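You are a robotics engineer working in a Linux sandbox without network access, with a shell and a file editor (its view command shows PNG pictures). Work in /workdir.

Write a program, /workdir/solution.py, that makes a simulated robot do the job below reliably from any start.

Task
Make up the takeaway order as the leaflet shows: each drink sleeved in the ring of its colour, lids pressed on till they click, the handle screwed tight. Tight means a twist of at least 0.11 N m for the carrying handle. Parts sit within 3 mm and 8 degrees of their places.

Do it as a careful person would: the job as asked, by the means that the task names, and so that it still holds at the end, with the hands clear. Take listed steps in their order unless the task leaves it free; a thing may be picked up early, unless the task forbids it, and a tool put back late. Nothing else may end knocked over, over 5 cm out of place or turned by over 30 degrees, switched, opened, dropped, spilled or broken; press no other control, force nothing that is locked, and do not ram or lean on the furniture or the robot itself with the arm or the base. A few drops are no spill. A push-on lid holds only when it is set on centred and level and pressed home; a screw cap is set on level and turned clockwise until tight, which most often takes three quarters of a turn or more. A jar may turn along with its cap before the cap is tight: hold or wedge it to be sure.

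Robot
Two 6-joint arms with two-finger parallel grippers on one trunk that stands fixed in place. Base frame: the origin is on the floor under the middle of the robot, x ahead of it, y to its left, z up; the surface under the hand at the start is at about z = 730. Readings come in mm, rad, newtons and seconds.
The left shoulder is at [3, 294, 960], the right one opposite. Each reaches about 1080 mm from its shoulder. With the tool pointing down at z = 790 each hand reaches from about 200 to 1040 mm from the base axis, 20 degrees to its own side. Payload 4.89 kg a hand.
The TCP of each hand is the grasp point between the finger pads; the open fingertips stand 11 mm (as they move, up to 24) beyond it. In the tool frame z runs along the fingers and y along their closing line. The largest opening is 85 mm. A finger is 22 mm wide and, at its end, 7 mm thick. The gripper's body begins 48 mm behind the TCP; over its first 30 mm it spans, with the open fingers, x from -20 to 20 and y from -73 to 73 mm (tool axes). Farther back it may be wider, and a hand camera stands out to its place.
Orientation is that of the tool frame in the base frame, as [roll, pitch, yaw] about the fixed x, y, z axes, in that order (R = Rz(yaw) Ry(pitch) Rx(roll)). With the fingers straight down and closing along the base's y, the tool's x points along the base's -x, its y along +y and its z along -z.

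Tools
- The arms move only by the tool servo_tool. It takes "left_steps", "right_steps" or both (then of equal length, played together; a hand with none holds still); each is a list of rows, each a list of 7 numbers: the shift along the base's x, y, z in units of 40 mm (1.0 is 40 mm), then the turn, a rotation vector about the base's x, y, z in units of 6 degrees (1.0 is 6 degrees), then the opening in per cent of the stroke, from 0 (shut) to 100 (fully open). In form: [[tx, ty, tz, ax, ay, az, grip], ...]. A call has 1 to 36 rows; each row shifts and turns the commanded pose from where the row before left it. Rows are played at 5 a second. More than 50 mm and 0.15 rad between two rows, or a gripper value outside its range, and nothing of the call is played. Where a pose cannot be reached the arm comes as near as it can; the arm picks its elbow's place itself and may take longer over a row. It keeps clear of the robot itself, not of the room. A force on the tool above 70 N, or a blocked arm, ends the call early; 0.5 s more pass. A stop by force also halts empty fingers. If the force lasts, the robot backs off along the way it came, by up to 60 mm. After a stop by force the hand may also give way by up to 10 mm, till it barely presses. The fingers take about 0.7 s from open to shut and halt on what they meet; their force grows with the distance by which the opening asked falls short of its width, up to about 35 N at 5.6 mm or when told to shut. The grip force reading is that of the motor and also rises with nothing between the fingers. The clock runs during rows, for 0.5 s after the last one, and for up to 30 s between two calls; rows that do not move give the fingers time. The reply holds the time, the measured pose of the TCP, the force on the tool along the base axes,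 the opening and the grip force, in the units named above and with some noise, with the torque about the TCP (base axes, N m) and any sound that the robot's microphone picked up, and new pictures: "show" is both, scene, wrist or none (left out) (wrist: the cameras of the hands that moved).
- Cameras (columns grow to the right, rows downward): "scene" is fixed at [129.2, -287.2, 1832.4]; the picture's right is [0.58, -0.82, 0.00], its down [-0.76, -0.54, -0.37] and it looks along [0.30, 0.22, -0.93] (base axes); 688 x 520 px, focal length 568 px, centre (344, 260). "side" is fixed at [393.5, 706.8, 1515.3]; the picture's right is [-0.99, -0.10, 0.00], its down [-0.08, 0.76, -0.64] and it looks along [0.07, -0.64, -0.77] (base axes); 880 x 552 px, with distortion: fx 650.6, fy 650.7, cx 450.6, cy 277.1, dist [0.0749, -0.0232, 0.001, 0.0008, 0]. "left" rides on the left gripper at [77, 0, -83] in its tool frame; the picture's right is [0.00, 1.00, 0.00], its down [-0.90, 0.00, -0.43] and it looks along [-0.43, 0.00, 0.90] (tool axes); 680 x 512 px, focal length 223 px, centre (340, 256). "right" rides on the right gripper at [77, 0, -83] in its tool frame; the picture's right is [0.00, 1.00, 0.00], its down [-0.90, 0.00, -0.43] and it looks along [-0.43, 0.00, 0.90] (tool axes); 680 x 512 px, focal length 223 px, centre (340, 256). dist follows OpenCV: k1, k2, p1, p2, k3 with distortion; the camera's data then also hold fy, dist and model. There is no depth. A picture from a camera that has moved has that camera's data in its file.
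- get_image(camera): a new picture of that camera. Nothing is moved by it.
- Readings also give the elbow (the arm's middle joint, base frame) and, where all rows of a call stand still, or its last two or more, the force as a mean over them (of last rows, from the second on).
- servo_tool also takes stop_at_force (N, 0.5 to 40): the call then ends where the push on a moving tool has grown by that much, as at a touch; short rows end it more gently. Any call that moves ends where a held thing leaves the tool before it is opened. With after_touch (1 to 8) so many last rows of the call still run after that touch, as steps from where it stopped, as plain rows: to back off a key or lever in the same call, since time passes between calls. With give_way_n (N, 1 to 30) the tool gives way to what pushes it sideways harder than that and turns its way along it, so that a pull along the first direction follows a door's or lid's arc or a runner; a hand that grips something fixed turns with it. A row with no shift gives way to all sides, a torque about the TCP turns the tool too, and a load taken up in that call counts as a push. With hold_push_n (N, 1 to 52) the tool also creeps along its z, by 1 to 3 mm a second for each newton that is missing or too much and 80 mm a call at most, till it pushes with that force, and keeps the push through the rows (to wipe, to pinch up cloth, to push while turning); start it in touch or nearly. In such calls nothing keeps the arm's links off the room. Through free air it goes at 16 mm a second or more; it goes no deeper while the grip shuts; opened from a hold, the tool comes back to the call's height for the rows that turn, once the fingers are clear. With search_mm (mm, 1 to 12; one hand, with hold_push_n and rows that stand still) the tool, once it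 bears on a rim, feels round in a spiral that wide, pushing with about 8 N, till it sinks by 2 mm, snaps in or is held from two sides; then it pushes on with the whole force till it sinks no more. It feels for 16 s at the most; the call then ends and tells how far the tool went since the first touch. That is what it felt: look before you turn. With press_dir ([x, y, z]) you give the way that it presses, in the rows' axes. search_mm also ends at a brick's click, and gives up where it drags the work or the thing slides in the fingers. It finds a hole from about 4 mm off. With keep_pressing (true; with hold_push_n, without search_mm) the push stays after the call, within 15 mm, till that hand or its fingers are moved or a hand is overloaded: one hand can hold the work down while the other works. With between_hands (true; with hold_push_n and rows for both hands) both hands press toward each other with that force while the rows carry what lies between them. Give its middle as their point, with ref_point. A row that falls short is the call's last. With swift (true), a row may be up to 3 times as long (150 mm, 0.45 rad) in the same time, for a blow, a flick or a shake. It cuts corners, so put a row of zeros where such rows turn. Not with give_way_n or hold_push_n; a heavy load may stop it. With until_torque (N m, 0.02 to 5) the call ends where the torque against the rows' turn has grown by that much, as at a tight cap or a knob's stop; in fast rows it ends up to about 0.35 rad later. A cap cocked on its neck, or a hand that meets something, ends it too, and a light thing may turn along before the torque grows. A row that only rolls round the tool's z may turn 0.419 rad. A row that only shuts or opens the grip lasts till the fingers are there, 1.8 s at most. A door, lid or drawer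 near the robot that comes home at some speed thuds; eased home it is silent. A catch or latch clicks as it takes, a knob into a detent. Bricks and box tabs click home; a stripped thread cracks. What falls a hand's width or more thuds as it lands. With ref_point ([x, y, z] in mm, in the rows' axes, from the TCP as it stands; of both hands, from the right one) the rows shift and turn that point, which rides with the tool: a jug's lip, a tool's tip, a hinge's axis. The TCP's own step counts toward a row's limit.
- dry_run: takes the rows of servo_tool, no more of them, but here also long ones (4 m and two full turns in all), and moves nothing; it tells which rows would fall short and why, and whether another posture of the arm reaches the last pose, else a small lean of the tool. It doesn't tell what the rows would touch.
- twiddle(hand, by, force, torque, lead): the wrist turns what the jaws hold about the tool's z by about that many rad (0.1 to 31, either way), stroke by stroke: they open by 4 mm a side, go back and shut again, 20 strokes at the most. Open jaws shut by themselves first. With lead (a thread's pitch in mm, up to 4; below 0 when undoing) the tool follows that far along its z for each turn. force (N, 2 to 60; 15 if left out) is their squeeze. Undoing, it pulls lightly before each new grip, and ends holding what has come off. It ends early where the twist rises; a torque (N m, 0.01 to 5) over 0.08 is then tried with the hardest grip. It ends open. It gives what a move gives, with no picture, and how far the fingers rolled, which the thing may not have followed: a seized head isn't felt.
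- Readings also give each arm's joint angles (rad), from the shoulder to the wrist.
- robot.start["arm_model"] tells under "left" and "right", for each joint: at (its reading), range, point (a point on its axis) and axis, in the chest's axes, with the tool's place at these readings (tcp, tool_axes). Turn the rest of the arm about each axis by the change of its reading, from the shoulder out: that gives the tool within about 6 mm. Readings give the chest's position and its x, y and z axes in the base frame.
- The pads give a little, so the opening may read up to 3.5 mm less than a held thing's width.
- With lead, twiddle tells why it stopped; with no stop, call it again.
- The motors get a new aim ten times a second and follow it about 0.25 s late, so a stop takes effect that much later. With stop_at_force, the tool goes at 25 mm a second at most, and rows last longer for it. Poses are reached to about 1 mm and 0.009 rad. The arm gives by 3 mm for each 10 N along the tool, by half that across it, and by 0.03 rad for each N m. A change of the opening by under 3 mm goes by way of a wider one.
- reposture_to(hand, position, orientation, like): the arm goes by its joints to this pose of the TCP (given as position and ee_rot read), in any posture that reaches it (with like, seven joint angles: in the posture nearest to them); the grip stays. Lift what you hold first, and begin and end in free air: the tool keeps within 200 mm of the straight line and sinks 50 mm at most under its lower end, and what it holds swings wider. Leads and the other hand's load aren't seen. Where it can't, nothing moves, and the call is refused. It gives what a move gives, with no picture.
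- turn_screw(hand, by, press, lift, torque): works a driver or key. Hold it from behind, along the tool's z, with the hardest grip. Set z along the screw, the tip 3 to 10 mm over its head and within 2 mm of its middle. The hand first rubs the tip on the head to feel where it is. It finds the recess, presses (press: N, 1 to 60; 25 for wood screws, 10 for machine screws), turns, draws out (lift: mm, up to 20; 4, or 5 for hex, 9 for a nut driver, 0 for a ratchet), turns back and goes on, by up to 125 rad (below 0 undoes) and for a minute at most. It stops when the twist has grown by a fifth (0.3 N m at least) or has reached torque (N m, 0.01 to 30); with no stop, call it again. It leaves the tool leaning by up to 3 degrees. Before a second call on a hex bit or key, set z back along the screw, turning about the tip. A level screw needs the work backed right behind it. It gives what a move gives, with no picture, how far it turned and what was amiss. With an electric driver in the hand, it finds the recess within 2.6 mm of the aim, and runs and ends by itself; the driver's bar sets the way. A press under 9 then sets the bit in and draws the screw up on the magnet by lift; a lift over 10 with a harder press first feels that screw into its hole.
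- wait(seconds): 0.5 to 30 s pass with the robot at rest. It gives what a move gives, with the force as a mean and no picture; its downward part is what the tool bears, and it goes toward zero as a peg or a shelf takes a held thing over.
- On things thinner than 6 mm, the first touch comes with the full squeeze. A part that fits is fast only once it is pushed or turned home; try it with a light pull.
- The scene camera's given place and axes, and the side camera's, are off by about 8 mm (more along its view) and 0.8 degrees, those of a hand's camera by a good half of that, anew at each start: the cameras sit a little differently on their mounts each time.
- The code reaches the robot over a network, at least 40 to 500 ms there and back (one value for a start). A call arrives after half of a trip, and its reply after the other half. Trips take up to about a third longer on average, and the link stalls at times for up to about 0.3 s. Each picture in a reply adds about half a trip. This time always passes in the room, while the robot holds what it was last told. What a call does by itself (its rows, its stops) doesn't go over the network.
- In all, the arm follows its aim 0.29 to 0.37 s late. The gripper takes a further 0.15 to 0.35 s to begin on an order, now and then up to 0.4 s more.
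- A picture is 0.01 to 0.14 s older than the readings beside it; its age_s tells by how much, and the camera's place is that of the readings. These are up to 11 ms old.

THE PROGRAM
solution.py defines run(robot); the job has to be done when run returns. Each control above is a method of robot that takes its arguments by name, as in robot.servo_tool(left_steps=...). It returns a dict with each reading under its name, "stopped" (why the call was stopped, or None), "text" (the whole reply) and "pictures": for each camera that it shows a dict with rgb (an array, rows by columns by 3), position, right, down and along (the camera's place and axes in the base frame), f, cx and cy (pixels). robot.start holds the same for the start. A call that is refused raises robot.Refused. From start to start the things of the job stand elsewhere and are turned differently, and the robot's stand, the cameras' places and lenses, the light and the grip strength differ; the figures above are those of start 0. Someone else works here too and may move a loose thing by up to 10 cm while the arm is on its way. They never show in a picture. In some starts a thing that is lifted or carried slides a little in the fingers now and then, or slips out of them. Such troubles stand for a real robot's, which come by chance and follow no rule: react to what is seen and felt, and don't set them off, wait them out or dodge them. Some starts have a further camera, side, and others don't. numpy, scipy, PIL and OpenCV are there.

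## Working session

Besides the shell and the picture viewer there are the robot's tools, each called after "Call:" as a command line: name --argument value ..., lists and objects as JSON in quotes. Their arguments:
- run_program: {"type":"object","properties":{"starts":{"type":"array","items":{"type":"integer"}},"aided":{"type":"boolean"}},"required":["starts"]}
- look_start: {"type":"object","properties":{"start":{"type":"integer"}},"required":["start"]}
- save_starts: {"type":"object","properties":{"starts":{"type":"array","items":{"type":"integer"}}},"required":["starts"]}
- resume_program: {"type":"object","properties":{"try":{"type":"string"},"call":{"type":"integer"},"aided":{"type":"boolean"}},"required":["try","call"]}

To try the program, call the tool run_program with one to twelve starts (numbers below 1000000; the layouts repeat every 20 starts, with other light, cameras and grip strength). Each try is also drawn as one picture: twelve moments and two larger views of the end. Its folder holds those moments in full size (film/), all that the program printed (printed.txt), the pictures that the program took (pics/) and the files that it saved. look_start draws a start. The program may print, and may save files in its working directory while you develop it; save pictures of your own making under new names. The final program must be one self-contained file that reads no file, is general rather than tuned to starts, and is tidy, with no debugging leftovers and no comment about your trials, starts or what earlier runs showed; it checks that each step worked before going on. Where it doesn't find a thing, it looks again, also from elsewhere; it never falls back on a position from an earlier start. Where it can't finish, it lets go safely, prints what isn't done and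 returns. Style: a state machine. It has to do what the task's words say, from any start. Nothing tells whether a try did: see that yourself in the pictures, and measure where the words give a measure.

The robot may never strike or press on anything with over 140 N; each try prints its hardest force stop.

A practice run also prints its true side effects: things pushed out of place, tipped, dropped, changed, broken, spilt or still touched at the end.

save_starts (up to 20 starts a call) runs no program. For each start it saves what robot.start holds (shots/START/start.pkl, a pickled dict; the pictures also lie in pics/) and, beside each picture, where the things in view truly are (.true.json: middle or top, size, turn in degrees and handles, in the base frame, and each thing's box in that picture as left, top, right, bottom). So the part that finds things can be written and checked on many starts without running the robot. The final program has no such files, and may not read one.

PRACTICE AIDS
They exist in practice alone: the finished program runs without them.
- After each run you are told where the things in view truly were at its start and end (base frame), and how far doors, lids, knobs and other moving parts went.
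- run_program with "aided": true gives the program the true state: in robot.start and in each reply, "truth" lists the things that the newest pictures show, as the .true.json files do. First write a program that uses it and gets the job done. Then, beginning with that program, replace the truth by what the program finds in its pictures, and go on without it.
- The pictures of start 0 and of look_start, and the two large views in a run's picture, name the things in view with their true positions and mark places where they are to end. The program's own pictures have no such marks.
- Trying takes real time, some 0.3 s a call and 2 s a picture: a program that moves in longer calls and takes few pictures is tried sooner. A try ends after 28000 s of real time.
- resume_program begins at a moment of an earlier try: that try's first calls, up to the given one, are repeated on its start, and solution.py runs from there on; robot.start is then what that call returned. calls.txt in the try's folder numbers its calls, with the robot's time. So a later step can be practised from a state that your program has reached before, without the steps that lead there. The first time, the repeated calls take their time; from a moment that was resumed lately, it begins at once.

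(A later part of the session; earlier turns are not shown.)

Call:
run_program --starts '[180,181,182,183,184,185,186,187,188,189,190,191]'

```text
start 180: the program ran to its end; ended at 930 s after 461 calls; force stops 0; side effects: none; picture: runs/030_start180/film.png
truly, at the start (base frame, mm): cup carrier middle [606.0, -57.0, 742.0], turned -93.0 degrees; cup sleeve middle [764.0, 326.0, 747.0], turned 90.0 degrees; espresso cup middle [598.0, -525.0, 763.0], turned 108.0 degrees; cream pot middle [620.0, 363.0, 742.0], turned 157.0 degrees; cup sleeve middle [388.0, -316.0, 747.0], turned -133.0 degrees; decaf cup middle [686.0, 146.0, 763.0], turned -83.0 degrees; cream pot middle [462.0, -425.0, 742.0], turned -41.0 degrees; cup sleeve middle [486.0, 198.0, 747.0], turned -146.0 degrees; macchiato cup middle [398.0, 267.0, 763.0], turned 96.0 degrees; cream pot middle [402.0, 31.0, 742.0], turned -18.0 degrees; cup sleeve middle [567.0, -381.0, 747.0], turned 162.0 degrees; mocha cup middle [647.0, -270.0, 763.0], turned -147.0 degrees; cream pot middle [421.0, -216.0, 742.0], turned 158.0 degrees; wrapped biscuit middle [425.0, -62.0, 761.0], turned -96.0 degrees; wrapped biscuit middle [417.0, -141.0, 761.0], turned -96.0 degrees; sip lid middle [464.0, 357.0, 738.0], turned -153.0 degrees
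truly, at the end (base frame, mm): cup carrier middle [607.0, -55.0, 742.0], turned -93.0 degrees; cup sleeve middle [658.0, -6.0, 762.0], turned -3.0 degrees; espresso cup middle [658.0, -6.0, 770.0], turned -162.0 degrees; cream pot middle [646.0, 64.0, 749.0], turned 169.0 degrees; cup sleeve middle [556.0, -105.0, 762.0], turned -38.0 degrees; decaf cup middle [651.0, -110.0, 770.0], turned 172.0 degrees; cream pot middle [632.0, -178.0, 749.0], turned 68.0 degrees; cup sleeve middle [560.0, -1.0, 762.0], turned 138.0 degrees; macchiato cup middle [561.0, -1.0, 770.0], turned 10.0 degrees; cream pot middle [582.0, 68.0, 749.0], turned -92.0 degrees; cup sleeve middle [651.0, -110.0, 762.0], turned -116.0 degrees; mocha cup middle [556.0, -104.0, 770.0], turned 151.0 degrees; cream pot middle [568.0, -176.0, 749.0], turned -142.0 degrees; wrapped biscuit middle [537.0, -52.0, 763.0], turned -93.0 degrees; wrapped biscuit middle [677.0, -58.0, 763.0], turned -93.0 degrees; sip lid middle [561.0, -1.0, 807.0], turned 169.0 degrees
The order is made up.

start 181: the program ran to its end; ended at 1008 s after 478 calls; force stops 0; side effects: none; picture: runs/030_start181/film.png
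truly, at the start (base frame, mm): cup carrier middle [660.0, 25.0, 742.0], turned -91.0 degrees; cup sleeve middle [823.0, 504.0, 747.0], turned 78.0 degrees; espresso cup middle [625.0, -318.0, 763.0], turned 134.0 degrees; cream pot middle [649.0, 254.0, 742.0], turned -163.0 degrees; cup sleeve middle [554.0, -197.0, 747.0], turned 42.0 degrees; decaf cup middle [763.0, 288.0, 763.0], turned 11.0 degrees; cream pot middle [747.0, -172.0, 742.0], turned -18.0 degrees; cup sleeve middle [635.0, 398.0, 747.0], turned -29.0 degrees; macchiato cup middle [562.0, 237.0, 763.0], turned -148.0 degrees; cream pot middle [555.0, 382.0, 742.0], turned 105.0 degrees; cup sleeve middle [794.0, -282.0, 747.0], turned -102.0 degrees; mocha cup middle [457.0, -113.0, 763.0], turned -134.0 degrees; cream pot middle [444.0, -244.0, 742.0], turned -57.0 degrees; wrapped biscuit middle [505.0, 117.0, 761.0], turned -118.0 degrees; wrapped biscuit middle [468.0, 47.0, 761.0], turned -118.0 degrees; sip lid middle [461.0, 278.0, 738.0], turned 68.0 degrees
truly, at the end (base frame, mm): cup carrier middle [723.0, 38.0, 742.0], turned -91.0 degrees; cup sleeve middle [773.0, 88.0, 762.0], turned -29.0 degrees; espresso cup middle [772.0, 88.0, 770.0], turned -157.0 degrees; cream pot middle [693.0, 161.0, 749.0], turned -97.0 degrees; cup sleeve middle [673.0, -14.0, 762.0], turned 135.0 degrees; decaf cup middle [770.0, -16.0, 770.0], turned -76.0 degrees; cream pot middle [752.0, -86.0, 749.0], turned 79.0 degrees; cup sleeve middle [676.0, 90.0, 762.0], turned -132.0 degrees; macchiato cup middle [676.0, 90.0, 770.0], turned 126.0 degrees; cream pot middle [758.0, 159.0, 749.0], turned 48.0 degrees; cup sleeve middle [770.0, -16.0, 762.0], turned -18.0 degrees; mocha cup middle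 [673.0, -14.0, 770.0], turned 112.0 degrees; cream pot middle [688.0, -83.0, 749.0], turned -136.0 degrees; wrapped biscuit middle [793.0, 36.0, 763.0], turned -91.0 degrees; wrapped biscuit middle [653.0, 39.0, 763.0], turned -91.0 degrees; sip lid middle [676.0, 90.0, 807.0], turned 52.0 degrees
In calibrate: the left camera's pictures of the carrier disagree
The order is made up.

start 182: the program ran to its end; ended at 1126 s after 512 calls; force stops 0; side effects: none; picture: runs/030_start182/film.png
truly, at the start (base frame, mm): cup carrier middle [744.0, 69.0, 742.0], turned -88.0 degrees; cup sleeve middle [614.0, 570.0, 747.0], turned -108.0 degrees; espresso cup middle [836.0, -236.0, 763.0], turned 86.0 degrees; cream pot middle [809.0, 550.0, 742.0], turned 162.0 degrees; cup sleeve middle [631.0, -264.0, 747.0], turned 71.0 degrees; decaf cup middle [734.0, 309.0, 763.0], turned -88.0 degrees; cream pot middle [536.0, -35.0, 742.0], turned -18.0 degrees; cup sleeve middle [557.0, 229.0, 747.0], turned -31.0 degrees; macchiato cup middle [870.0, 380.0, 763.0], turned 60.0 degrees; cream pot middle [1014.0, 460.0, 742.0], turned -118.0 degrees; cup sleeve middle [715.0, -243.0, 747.0], turned -96.0 degrees; mocha cup middle [799.0, -148.0, 763.0], turned -91.0 degrees; cream pot middle [537.0, -107.0, 742.0], turned 167.0 degrees; wrapped biscuit middle [546.0, 128.0, 761.0], turned -96.0 degrees; wrapped biscuit middle [538.0, 49.0, 761.0], turned -96.0 degrees; sip lid middle [528.0, 355.0, 738.0], turned -58.0 degrees
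truly, at the end (base frame, mm): cup carrier middle [742.0, 68.0, 742.0], turned -88.0 degrees; cup sleeve middle [788.0, 122.0, 762.0], turned 136.0 degrees; espresso cup middle [787.0, 122.0, 770.0], turned -160.0 degrees; cream pot middle [706.0, 189.0, 749.0], turned -145.0 degrees; cup sleeve middle [696.0, 14.0, 762.0], turned -11.0 degrees; decaf cup middle [792.0, 17.0, 770.0], turned -168.0 degrees; cream pot middle [715.0, -55.0, 749.0], turned 4.0 degrees; cup sleeve middle [691.0, 118.0, 762.0], turned -115.0 degrees; macchiato cup middle [692.0, 118.0, 770.0], turned 148.0 degrees; cream pot middle [769.0, 191.0, 749.0], turned 94.0 degrees; cup sleeve middle [792.0, 17.0, 762.0], turned -9.0 degrees; mocha cup middle [696.0, 14.0, 770.0], turned -142.0 degrees; cream pot middle [779.0, -53.0, 749.0], turned -165.0 degrees; wrapped biscuit middle [811.0, 71.0, 763.0], turned -88.0 degrees; wrapped biscuit middle [672.0, 65.0, 763.0], turned -88.0 degrees; sip lid middle [692.0, 118.0, 807.0], turned -81.0 degrees
In set_down: the cup met something before it stood
The order is made up.

start 183: the program ran to its end; ended at 1235 s after 512 calls; force stops 0; side effects: none; picture: runs/030_start183/film.png
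truly, at the start (base frame, mm): cup carrier middle [556.0, 33.0, 742.0], turned -93.0 degrees; cup sleeve middle [449.0, 253.0, 747.0], turned 143.0 degrees; espresso cup middle [643.0, -326.0, 763.0], turned -89.0 degrees; cream pot middle [345.0, 305.0, 742.0], turned -171.0 degrees; cup sleeve middle [732.0, -331.0, 747.0], turned -53.0 degrees; decaf cup middle [611.0, 326.0, 763.0], turned -14.0 degrees; cream pot middle [580.0, -437.0, 742.0], turned -159.0 degrees; cup sleeve middle [367.0, 466.0, 747.0], turned -25.0 degrees; macchiato cup middle [516.0, 381.0, 763.0], turned 102.0 degrees; cream pot middle [570.0, 241.0, 742.0], turned 108.0 degrees; cup sleeve middle [484.0, -320.0, 747.0], turned 82.0 degrees; mocha cup middle [621.0, -202.0, 763.0], turned -71.0 degrees; cream pot middle [456.0, -398.0, 742.0], turned -70.0 degrees; wrapped biscuit middle [377.0, 50.0, 761.0], turned -106.0 degrees; wrapped biscuit middle [354.0, -27.0, 761.0], turned -106.0 degrees; sip lid middle [764.0, 368.0, 738.0], turned 167.0 degrees
truly, at the end (base frame, mm): cup carrier middle [529.0, 44.0, 742.0], turned -93.0 degrees; cup sleeve middle [483.0, 98.0, 762.0], turned 54.0 degrees; espresso cup middle [580.0, 94.0, 770.0], turned -2.0 degrees; cream pot middle [503.0, 168.0, 749.0], turned -135.0 degrees; cup sleeve middle [575.0, -9.0, 762.0], turned 28.0 degrees; decaf cup middle [575.0, -10.0, 770.0], turned -106.0 degrees; cream pot middle [555.0, -79.0, 749.0], turned -131.0 degrees; cup sleeve middle [580.0, 93.0, 762.0], turned -148.0 degrees; macchiato cup middle [484.0, 99.0, 770.0], turned -178.0 degrees; cream pot middle [567.0, 165.0, 749.0], turned -15.0 degrees; cup sleeve middle [479.0, -6.0, 762.0], turned 166.0 degrees; mocha cup middle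 [479.0, -6.0, 770.0], turned -138.0 degrees; cream pot middle [491.0, -76.0, 749.0], turned -36.0 degrees; wrapped biscuit middle [460.0, 48.0, 763.0], turned -93.0 degrees; wrapped biscuit middle [599.0, 40.0, 763.0], turned -93.0 degrees; sip lid middle [580.0, 94.0, 807.0], turned 170.0 degrees
In calibrate: the left camera's pictures of the carrier disagree
In take: stopped in row 3 (right hand): the held thing left the tool; the commanded pose is now the measured one
The order is made up.

start 184: the program ran to its end; ended at 1492 s after 662 calls; force stops 0; side effects: none; picture: runs/030_start184/film.png
truly, at the start (base frame, mm): cup carrier middle [635.0, 10.0, 742.0], turned -87.0 degrees; cup sleeve middle [660.0, 328.0, 747.0], turned 114.0 degrees; espresso cup middle [706.0, -519.0, 763.0], turned 157.0 degrees; cream pot middle [756.0, 429.0, 742.0], turned -145.0 degrees; cup sleeve middle [447.0, -388.0, 747.0], turned 25.0 degrees; decaf cup middle [742.0, 240.0, 763.0], turned 77.0 degrees; cream pot middle [542.0, -388.0, 742.0], turned 167.0 degrees; cup sleeve middle [500.0, 269.0, 747.0], turned -94.0 degrees; macchiato cup middle [450.0, 474.0, 763.0], turned -83.0 degrees; cream pot middle [575.0, 220.0, 742.0], turned 92.0 degrees; cup sleeve middle [720.0, -337.0, 747.0], turned -147.0 degrees; mocha cup middle [624.0, -291.0, 763.0], turned -69.0 degrees; cream pot middle [739.0, -257.0, 742.0], turned 70.0 degrees; wrapped biscuit middle [421.0, 95.0, 761.0], turned -59.0 degrees; wrapped biscuit middle [462.0, 26.0, 761.0], turned -59.0 degrees; sip lid middle [422.0, 350.0, 738.0], turned 4.0 degrees
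truly, at the end (base frame, mm): cup carrier middle [657.0, 53.0, 742.0], turned -87.0 degrees; cup sleeve middle [701.0, 108.0, 762.0], turned 35.0 degrees; espresso cup middle [701.0, 108.0, 770.0], turned -135.0 degrees; cream pot middle [681.0, 176.0, 749.0], turned -97.0 degrees; cup sleeve middle [612.0, -2.0, 762.0], turned -43.0 degrees; decaf cup middle [708.0, 4.0, 770.0], turned -7.0 degrees; cream pot middle [632.0, -70.0, 749.0], turned 130.0 degrees; cup sleeve middle [606.0, 102.0, 762.0], turned -180.0 degrees; macchiato cup middle [605.0, 102.0, 770.0], turned -13.0 degrees; cream pot middle [618.0, 174.0, 749.0], turned 7.0 degrees; cup sleeve middle [708.0, 4.0, 762.0], turned -153.0 degrees; mocha cup middle [613.0, -2.0, 770.0], turned -162.0 degrees; cream pot middle [697.0, -66.0, 749.0], turned 86.0 degrees; wrapped biscuit middle [727.0, 57.0, 763.0], turned -87.0 degrees; wrapped biscuit middle [586.0, 48.0, 763.0], turned -87.0 degrees; sip lid middle [701.0, 108.0, 807.0], turned 8.0 degrees
In calibrate: the left camera's pictures of the carrier disagree
In carry: stopped in row 18 (right hand): the held thing left the tool; the commanded pose is now the measured one
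In stand_up: stopped in row 8 (right hand): the held thing left the tool; the commanded pose is now the measured one
A fallen handle was picked up and put on the table.
In carry: stopped in row 14 (right hand): the held thing left the tool; the commanded pose is now the measured one
In carry: stopped in row 8 (right hand): the held thing left the tool; the commanded pose is now the measured one
In recover: the cup has slipped out
The order is made up.

start 185: the program ran to its end; ended at 1000 s after 486 calls; force stops 0; side effects: none; picture: runs/030_start185/film.png
truly, at the start (base frame, mm): cup carrier middle [595.0, 80.0, 742.0], turned -90.0 degrees; cup sleeve middle [575.0, 393.0, 747.0], turned 82.0 degrees; espresso cup middle [842.0, -179.0, 763.0], turned -135.0 degrees; cream pot middle [474.0, 571.0, 742.0], turned -104.0 degrees; cup sleeve middle [554.0, -149.0, 747.0], turned -161.0 degrees; decaf cup middle [457.0, 380.0, 763.0], turned -161.0 degrees; cream pot middle [465.0, -406.0, 742.0], turned 102.0 degrees; cup sleeve middle [441.0, 244.0, 747.0], turned -18.0 degrees; macchiato cup middle [694.0, 468.0, 763.0], turned 159.0 degrees; cream pot middle [674.0, 552.0, 742.0], turned 173.0 degrees; cup sleeve middle [699.0, -256.0, 747.0], turned -3.0 degrees; mocha cup middle [532.0, -232.0, 763.0], turned 178.0 degrees; cream pot middle [576.0, -433.0, 742.0], turned 64.0 degrees; wrapped biscuit middle [412.0, 116.0, 761.0], turned -86.0 degrees; wrapped biscuit middle [418.0, 36.0, 761.0], turned -86.0 degrees; sip lid middle [667.0, 300.0, 738.0], turned -122.0 degrees
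truly, at the end (base frame, mm): cup carrier middle [592.0, 81.0, 742.0], turned -90.0 degrees; cup sleeve middle [640.0, 133.0, 762.0], turned -49.0 degrees; espresso cup middle [640.0, 133.0, 770.0], turned -88.0 degrees; cream pot middle [560.0, 204.0, 749.0], turned -100.0 degrees; cup sleeve middle [544.0, 29.0, 762.0], turned -121.0 degrees; decaf cup middle [640.0, 31.0, 770.0], turned 103.0 degrees; cream pot middle [560.0, -40.0, 749.0], turned -156.0 degrees; cup sleeve middle [543.0, 134.0, 762.0], turned -139.0 degrees; macchiato cup middle [543.0, 134.0, 770.0], turned -125.0 degrees; cream pot middle [623.0, 203.0, 749.0], turned -13.0 degrees; cup sleeve middle [640.0, 30.0, 762.0], turned 82.0 degrees; mocha cup middle [545.0, 29.0, 770.0], turned -98.0 degrees; cream pot middle [624.0, -40.0, 749.0], turned 128.0 degrees; wrapped biscuit middle [522.0, 81.0, 763.0], turned -90.0 degrees; wrapped biscuit middle [661.0, 81.0, 763.0], turned -90.0 degrees; sip lid middle [640.0, 133.0, 807.0], turned -133.0 degrees
In carry: stopped in row 10 (right hand): the held thing left the tool; the commanded pose is now the measured one
The order is made up.

start 186: the program ran to its end; ended at 905 s after 440 calls; force stops 0; side effects: none; picture: runs/030_start186/film.png
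truly, at the start (base frame, mm): cup carrier middle [633.0, -17.0, 742.0], turned -90.0 degrees; cup sleeve middle [524.0, 440.0, 747.0], turned 172.0 degrees; espresso cup middle [668.0, -353.0, 763.0], turned 45.0 degrees; cream pot middle [769.0, 444.0, 742.0], turned 94.0 degrees; cup sleeve middle [543.0, -269.0, 747.0], turned 120.0 degrees; decaf cup middle [836.0, 285.0, 763.0], turned 117.0 degrees; cream pot middle [612.0, -449.0, 742.0], turned 44.0 degrees; cup sleeve middle [448.0, 210.0, 747.0], turned 90.0 degrees; macchiato cup middle [558.0, 185.0, 763.0], turned 5.0 degrees; cream pot middle [667.0, 262.0, 742.0], turned -164.0 degrees; cup sleeve middle [863.0, -299.0, 747.0], turned 68.0 degrees; mocha cup middle [726.0, -237.0, 763.0], turned -111.0 degrees; cream pot middle [776.0, -65.0, 742.0], turned 149.0 degrees; wrapped biscuit middle [468.0, -41.0, 761.0], turned -98.0 degrees; wrapped biscuit middle [457.0, -120.0, 761.0], turned -98.0 degrees; sip lid middle [461.0, 102.0, 738.0], turned 141.0 degrees
truly, at the end (base frame, mm): cup carrier middle [634.0, -15.0, 742.0], turned -90.0 degrees; cup sleeve middle [682.0, 37.0, 762.0], turned -118.0 degrees; espresso cup middle [682.0, 38.0, 770.0], turned 137.0 degrees; cream pot middle [665.0, 106.0, 749.0], turned 40.0 degrees; cup sleeve middle [586.0, -68.0, 762.0], turned -151.0 degrees; decaf cup middle [683.0, -67.0, 770.0], turned 45.0 degrees; cream pot middle [603.0, -138.0, 749.0], turned -24.0 degrees; cup sleeve middle [586.0, 37.0, 762.0], turned 37.0 degrees; macchiato cup middle [585.0, 37.0, 770.0], turned 112.0 degrees; cream pot middle [600.0, 106.0, 749.0], turned 106.0 degrees; cup sleeve middle [683.0, -67.0, 762.0], turned -57.0 degrees; mocha cup middle [586.0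, -67.0, 770.0], turned 147.0 degrees; cream pot middle [667.0, -137.0, 749.0], turned -130.0 degrees; wrapped biscuit middle [564.0, -15.0, 763.0], turned -90.0 degrees; wrapped biscuit middle [705.0, -15.0, 763.0], turned -90.0 degrees; sip lid middle [585.0, 37.0, 807.0], turned 140.0 degrees
The order is made up.

start 187: the program ran to its end; ended at 1165 s after 511 calls; force stops 0; side effects: none; picture: runs/030_start187/film.png
truly, at the start (base frame, mm): cup carrier middle [712.0, -47.0, 742.0], turned -100.0 degrees; cup sleeve middle [834.0, 253.0, 747.0], turned -72.0 degrees; espresso cup middle [709.0, -605.0, 763.0], turned -131.0 degrees; cream pot middle [521.0, 146.0, 742.0], turned 174.0 degrees; cup sleeve middle [875.0, -317.0, 747.0], turned 168.0 degrees; decaf cup middle [730.0, 255.0, 763.0], turned -83.0 degrees; cream pot middle [618.0, -584.0, 742.0], turned -161.0 degrees; cup sleeve middle [767.0, 373.0, 747.0], turned -105.0 degrees; macchiato cup middle [631.0, 301.0, 763.0], turned 21.0 degrees; cream pot middle [586.0, 381.0, 742.0], turned 6.0 degrees; cup sleeve middle [891.0, -458.0, 747.0], turned 113.0 degrees; mocha cup middle [735.0, -513.0, 763.0], turned -168.0 degrees; cream pot middle [769.0, -369.0, 742.0], turned 25.0 degrees; wrapped biscuit middle [490.0, -66.0, 761.0], turned -88.0 degrees; wrapped biscuit middle [493.0, -146.0, 761.0], turned -88.0 degrees; sip lid middle [506.0, 69.0, 738.0], turned -169.0 degrees
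truly, at the end (base frame, mm): cup carrier middle [712.0, -46.0, 742.0], turned -100.0 degrees; cup sleeve middle [769.0, -4.0, 762.0], turned -165.0 degrees; espresso cup middle [769.0, -4.0, 770.0], turned -28.0 degrees; cream pot middle [701.0, 79.0, 749.0], turned -17.0 degrees; cup sleeve middle [751.0, -106.0, 762.0], turned -151.0 degrees; decaf cup middle [752.0, -106.0, 770.0], turned -170.0 degrees; cream pot middle [660.0, -161.0, 749.0], turned 175.0 degrees; cup sleeve middle [673.0, 13.0, 762.0], turned -62.0 degrees; macchiato cup middle [674.0, 14.0, 770.0], turned 97.0 degrees; cream pot middle [765.0, 68.0, 749.0], turned -136.0 degrees; cup sleeve middle [656.0, -89.0, 762.0], turned 28.0 degrees; mocha cup middle [656.0, -89.0, 770.0], turned 169.0 degrees; cream pot middle [723.0, -172.0, 749.0], turned 66.0 degrees; wrapped biscuit middle [644.0, -35.0, 763.0], turned -100.0 degrees; wrapped biscuit middle [782.0, -58.0, 763.0], turned -99.0 degrees; sip lid middle [674.0, 14.0, 807.0], turned -168.0 degrees
In carry: stopped in row 7 (right hand): the held thing left the tool; the commanded pose is now the measured one
The order is made up.

start 188: the program ran to its end; ended at 974 s after 474 calls; force stops 0; side effects: none; picture: runs/030_start188/film.png
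truly, at the start (base frame, mm): cup carrier middle [574.0, 38.0, 742.0], turned -88.0 degrees; cup sleeve middle [617.0, 440.0, 747.0], turned -31.0 degrees; espresso cup middle [611.0, -309.0, 763.0], turned -54.0 degrees; cream pot middle [516.0, 424.0, 742.0], turned 111.0 degrees; cup sleeve middle [340.0, -110.0, 747.0], turned 130.0 degrees; decaf cup middle [352.0, 145.0, 763.0], turned -79.0 degrees; cream pot middle [463.0, -405.0, 742.0], turned 168.0 degrees; cup sleeve middle [657.0, 339.0, 747.0], turned -36.0 degrees; macchiato cup middle [510.0, 506.0, 763.0], turned 144.0 degrees; cream pot middle [356.0, 285.0, 742.0], turned -62.0 degrees; cup sleeve middle [499.0, -297.0, 747.0], turned 19.0 degrees; mocha cup middle [636.0, -192.0, 763.0], turned 91.0 degrees; cream pot middle [753.0, -277.0, 742.0], turned 157.0 degrees; wrapped biscuit middle [392.0, 64.0, 761.0], turned -81.0 degrees; wrapped biscuit middle [405.0, -15.0, 761.0], turned -81.0 degrees; sip lid middle [482.0, 244.0, 738.0], turned -82.0 degrees
truly, at the end (base frame, mm): cup carrier middle [574.0, 36.0, 742.0], turned -89.0 degrees; cup sleeve middle [525.0, 87.0, 762.0], turned 46.0 degrees; espresso cup middle [620.0, 90.0, 770.0], turned 35.0 degrees; cream pot middle [603.0, 160.0, 749.0], turned 1.0 degrees; cup sleeve middle [527.0, -16.0, 762.0], turned -164.0 degrees; decaf cup middle [623.0, -14.0, 770.0], turned 144.0 degrees; cream pot middle [544.0, -87.0, 749.0], turned 95.0 degrees; cup sleeve middle [621.0, 90.0, 762.0], turned -99.0 degrees; macchiato cup middle [525.0, 87.0, 770.0], turned -151.0 degrees; cream pot middle [539.0, 157.0, 749.0], turned -163.0 degrees; cup sleeve middle [623.0, -15.0, 762.0], turned 110.0 degrees; mocha cup middle [526.0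, -17.0, 770.0], turned -29.0 degrees; cream pot middle [609.0, -84.0, 749.0], turned -165.0 degrees; wrapped biscuit middle [504.0, 35.0, 763.0], turned -89.0 degrees; wrapped biscuit middle [644.0, 37.0, 763.0], turned -89.0 degrees; sip lid middle [525.0, 87.0, 807.0], turned -88.0 degrees
The order is made up.

start 189: the program ran to its end; ended at 1165 s after 476 calls; force stops 0; side effects: none; picture: runs/030_start189/film.png
truly, at the start (base frame, mm): cup carrier middle [695.0, 30.0, 742.0], turned -90.0 degrees; cup sleeve middle [621.0, 284.0, 747.0], turned -13.0 degrees; espresso cup middle [769.0, -453.0, 763.0], turned 145.0 degrees; cream pot middle [648.0, 502.0, 742.0], turned -5.0 degrees; cup sleeve middle [817.0, -174.0, 747.0], turned -63.0 degrees; decaf cup middle [775.0, 312.0, 763.0], turned 148.0 degrees; cream pot middle [483.0, -193.0, 742.0], turned -10.0 degrees; cup sleeve middle [749.0, 455.0, 747.0], turned -122.0 degrees; macchiato cup middle [993.0, 327.0, 763.0], turned -102.0 degrees; cream pot middle [700.0, 222.0, 742.0], turned -12.0 degrees; cup sleeve middle [523.0, -92.0, 747.0], turned -45.0 degrees; mocha cup middle [667.0, -426.0, 763.0], turned 169.0 degrees; cream pot middle [607.0, -218.0, 742.0], turned 78.0 degrees; wrapped biscuit middle [490.0, 87.0, 761.0], turned -89.0 degrees; wrapped biscuit middle [491.0, 7.0, 761.0], turned -89.0 degrees; sip lid middle [527.0, 212.0, 738.0], turned 166.0 degrees
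truly, at the end (base frame, mm): cup carrier middle [693.0, 31.0, 742.0], turned -90.0 degrees; cup sleeve middle [645.0, 83.0, 762.0], turned -106.0 degrees; espresso cup middle [742.0, 84.0, 770.0], turned -134.0 degrees; cream pot middle [662.0, 153.0, 749.0], turned 22.0 degrees; cup sleeve middle [742.0, -20.0, 762.0], turned 19.0 degrees; decaf cup middle [741.0, -20.0, 770.0], turned 63.0 degrees; cream pot middle [661.0, -90.0, 749.0], turned -85.0 degrees; cup sleeve middle [742.0, 84.0, 762.0], turned 132.0 degrees; macchiato cup middle [646.0, 84.0, 770.0], turned -13.0 degrees; cream pot middle [725.0, 154.0, 749.0], turned -93.0 degrees; cup sleeve middle [646.0, -20.0, 762.0], turned 22.0 degrees; mocha cup middle [646.0, -21.0, 770.0], turned 91.0 degrees; cream pot middle [725.0, -90.0, 749.0], turned 121.0 degrees; wrapped biscuit middle [764.0, 32.0, 763.0], turned -90.0 degrees; wrapped biscuit middle [622.0, 32.0, 763.0], turned -90.0 degrees; sip lid middle [646.0, 84.0, 807.0], turned 156.0 degrees
The order is made up.

start 190: the program ran to its end; ended at 1283 s after 597 calls; force stops 0; side effects: none; picture: runs/030_start190/film.png
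truly, at the start (base frame, mm): cup carrier middle [672.0, 21.0, 742.0], turned -89.0 degrees; cup sleeve middle [686.0, 222.0, 747.0], turned 80.0 degrees; espresso cup middle [730.0, -327.0, 763.0], turned 126.0 degrees; cream pot middle [552.0, 431.0, 742.0], turned 78.0 degrees; cup sleeve middle [896.0, -372.0, 747.0], turned -47.0 degrees; decaf cup middle [781.0, 246.0, 763.0], turned -104.0 degrees; cream pot middle [514.0, -190.0, 742.0], turned 124.0 degrees; cup sleeve middle [786.0, 478.0, 747.0], turned -144.0 degrees; macchiato cup middle [515.0, 288.0, 763.0], turned 46.0 degrees; cream pot middle [952.0, 278.0, 742.0], turned -110.0 degrees; cup sleeve middle [685.0, -189.0, 747.0], turned 123.0 degrees; mocha cup middle [828.0, -5.0, 763.0], turned -84.0 degrees; cream pot middle [625.0, -322.0, 742.0], turned -25.0 degrees; wrapped biscuit middle [520.0, 19.0, 761.0], turned -84.0 degrees; wrapped biscuit middle [528.0, -60.0, 761.0], turned -84.0 degrees; sip lid middle [657.0, 318.0, 738.0], turned -118.0 degrees
truly, at the end (base frame, mm): cup carrier middle [668.0, 22.0, 742.0], turned -89.0 degrees; cup sleeve middle [619.0, 72.0, 762.0], turned 20.0 degrees; espresso cup middle [714.0, 75.0, 770.0], turned -143.0 degrees; cream pot middle [634.0, 143.0, 749.0], turned 37.0 degrees; cup sleeve middle [717.0, -30.0, 762.0], turned 48.0 degrees; decaf cup middle [717.0, -30.0, 770.0], turned 170.0 degrees; cream pot middle [639.0, -101.0, 749.0], turned 144.0 degrees; cup sleeve middle [715.0, 75.0, 762.0], turned 114.0 degrees; macchiato cup middle [619.0, 72.0, 770.0], turned 152.0 degrees; cream pot middle [697.0, 145.0, 749.0], turned -56.0 degrees; cup sleeve middle [622.0, -31.0, 762.0], turned 147.0 degrees; mocha cup middle [622.0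, -31.0, 770.0], turned 165.0 degrees; cream pot middle [702.0, -99.0, 749.0], turned 1.0 degrees; wrapped biscuit middle [598.0, 19.0, 763.0], turned -88.0 degrees; wrapped biscuit middle [737.0, 23.0, 763.0], turned -88.0 degrees; sip lid middle [714.0, 75.0, 807.0], turned -108.0 degrees
In take: the fingers missed the pot
In carry: stopped in row 18 (left hand): the held thing left the tool; the commanded pose is now the measured one
A fallen cup was picked up and put on the table.
In take: stopped in row 3 (left hand): the held thing left the tool; the commanded pose is now the measured one
The order is made up.

start 191: the program ran to its end; ended at 983 s after 468 calls; force stops 0; side effects: none; picture: runs/030_start191/film.png
truly, at the start (base frame, mm): cup carrier middle [741.0, -16.0, 742.0], turned -81.0 degrees; cup sleeve middle [690.0, 234.0, 747.0], turned -65.0 degrees; espresso cup middle [945.0, -348.0, 763.0], turned -103.0 degrees; cream pot middle [552.0, 16.0, 742.0], turned 93.0 degrees; cup sleeve middle [651.0, -355.0, 747.0], turned -130.0 degrees; decaf cup middle [862.0, 280.0, 763.0], turned -79.0 degrees; cream pot middle [545.0, -287.0, 742.0], turned 129.0 degrees; cup sleeve middle [766.0, 378.0, 747.0], turned 160.0 degrees; macchiato cup middle [646.0, 505.0, 763.0], turned -94.0 degrees; cream pot middle [506.0, 285.0, 742.0], turned -47.0 degrees; cup sleeve middle [617.0, -519.0, 747.0], turned 3.0 degrees; mocha cup middle [786.0, -318.0, 763.0], turned 14.0 degrees; cream pot middle [796.0, -436.0, 742.0], turned -100.0 degrees; wrapped biscuit middle [485.0, -8.0, 761.0], turned -86.0 degrees; wrapped biscuit middle [490.0, -87.0, 761.0], turned -86.0 degrees; sip lid middle [500.0, 176.0, 738.0],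 turned -43.0 degrees
truly, at the end (base frame, mm): cup carrier middle [741.0, -17.0, 742.0], turned -82.0 degrees; cup sleeve middle [686.0, 27.0, 762.0], turned -141.0 degrees; espresso cup middle [782.0, 41.0, 770.0], turned -6.0 degrees; cream pot middle [692.0, 99.0, 749.0], turned 26.0 degrees; cup sleeve middle [702.0, -75.0, 762.0], turned -26.0 degrees; decaf cup middle [796.0, -62.0, 770.0], turned -158.0 degrees; cream pot middle [727.0, -142.0, 749.0], turned 6.0 degrees; cup sleeve middle [782.0, 42.0, 762.0], turned 76.0 degrees; macchiato cup middle [686.0, 27.0, 770.0], turned 163.0 degrees; cream pot middle [755.0, 109.0, 749.0], turned -156.0 degrees; cup sleeve middle [796.0, -62.0, 762.0], turned 124.0 degrees; mocha cup middle [702.0, -75.0, 770.0], turned -66.0 degrees; cream pot middle [790.0, -132.0, 749.0], turned -8.0 degrees; wrapped biscuit middle [810.0, -6.0, 763.0], turned -82.0 degrees; wrapped biscuit middle [673.0, -27.0, 763.0], turned -82.0 degrees; sip lid middle [686.0, 27.0, 807.0], turned -51.0 degrees
The order is made up.
```

```bash
cd /workdir; cp solution.py w/solution_030.py; python w/end.py 030; ls w/end_030.png end_030.png 2>/dev/null; cat w/end.py; ls runs/030_start184; head -20 runs/030_start184/calls.txt
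```

```text
end_030.png
import sys,glob,cv2,numpy as np,os
ims=[]
for d in sorted(glob.glob('/workdir/runs/%s_*'%sys.argv[1]),key=lambda d:int(d.split('start')[-1])):
    p=sorted(glob.glob(d+'/pics/*.png'),key=lambda f:int(os.path.basename(f).split('_')[0]))
    im=cv2.imread(p[-2])[150:400,200:480];im=cv2.resize(im,None,fx=1.6,fy=1.6,interpolation=cv2.INTER_CUBIC)
    cv2.putText(im,d.split('_')[-1],(4,18),0,.6,(255,255,0),2);ims.append(im)
while len(ims)%4: ims.append(ims[0]*0)
cv2.imwrite('end_%s.png'%sys.argv[1],np.vstack([np.hstack(ims[i:i+4]) for i in range(0,len(ims),4)]))
calls.txt
film
film.png
pics
printed.txt
solution.py
1 2.2 s servo_tool
2 3.3 s servo_tool
3 4.4 s servo_tool
4 7.3 s servo_tool
5 9.3 s servo_tool
6 11.3 s servo_tool
7 13.5 s servo_tool
8 14.5 s servo_tool
9 15.7 s servo_tool
10 18.2 s servo_tool
11 19.3 s servo_tool
12 20.4 s servo_tool
13 22.4 s servo_tool
14 23.4 s servo_tool
15 24.6 s servo_tool
16 26.6 s servo_tool
17 27.6 s servo_tool
18 28.8 s servo_tool
19 34.0 s servo_tool
20 36.6 s servo_tool
```

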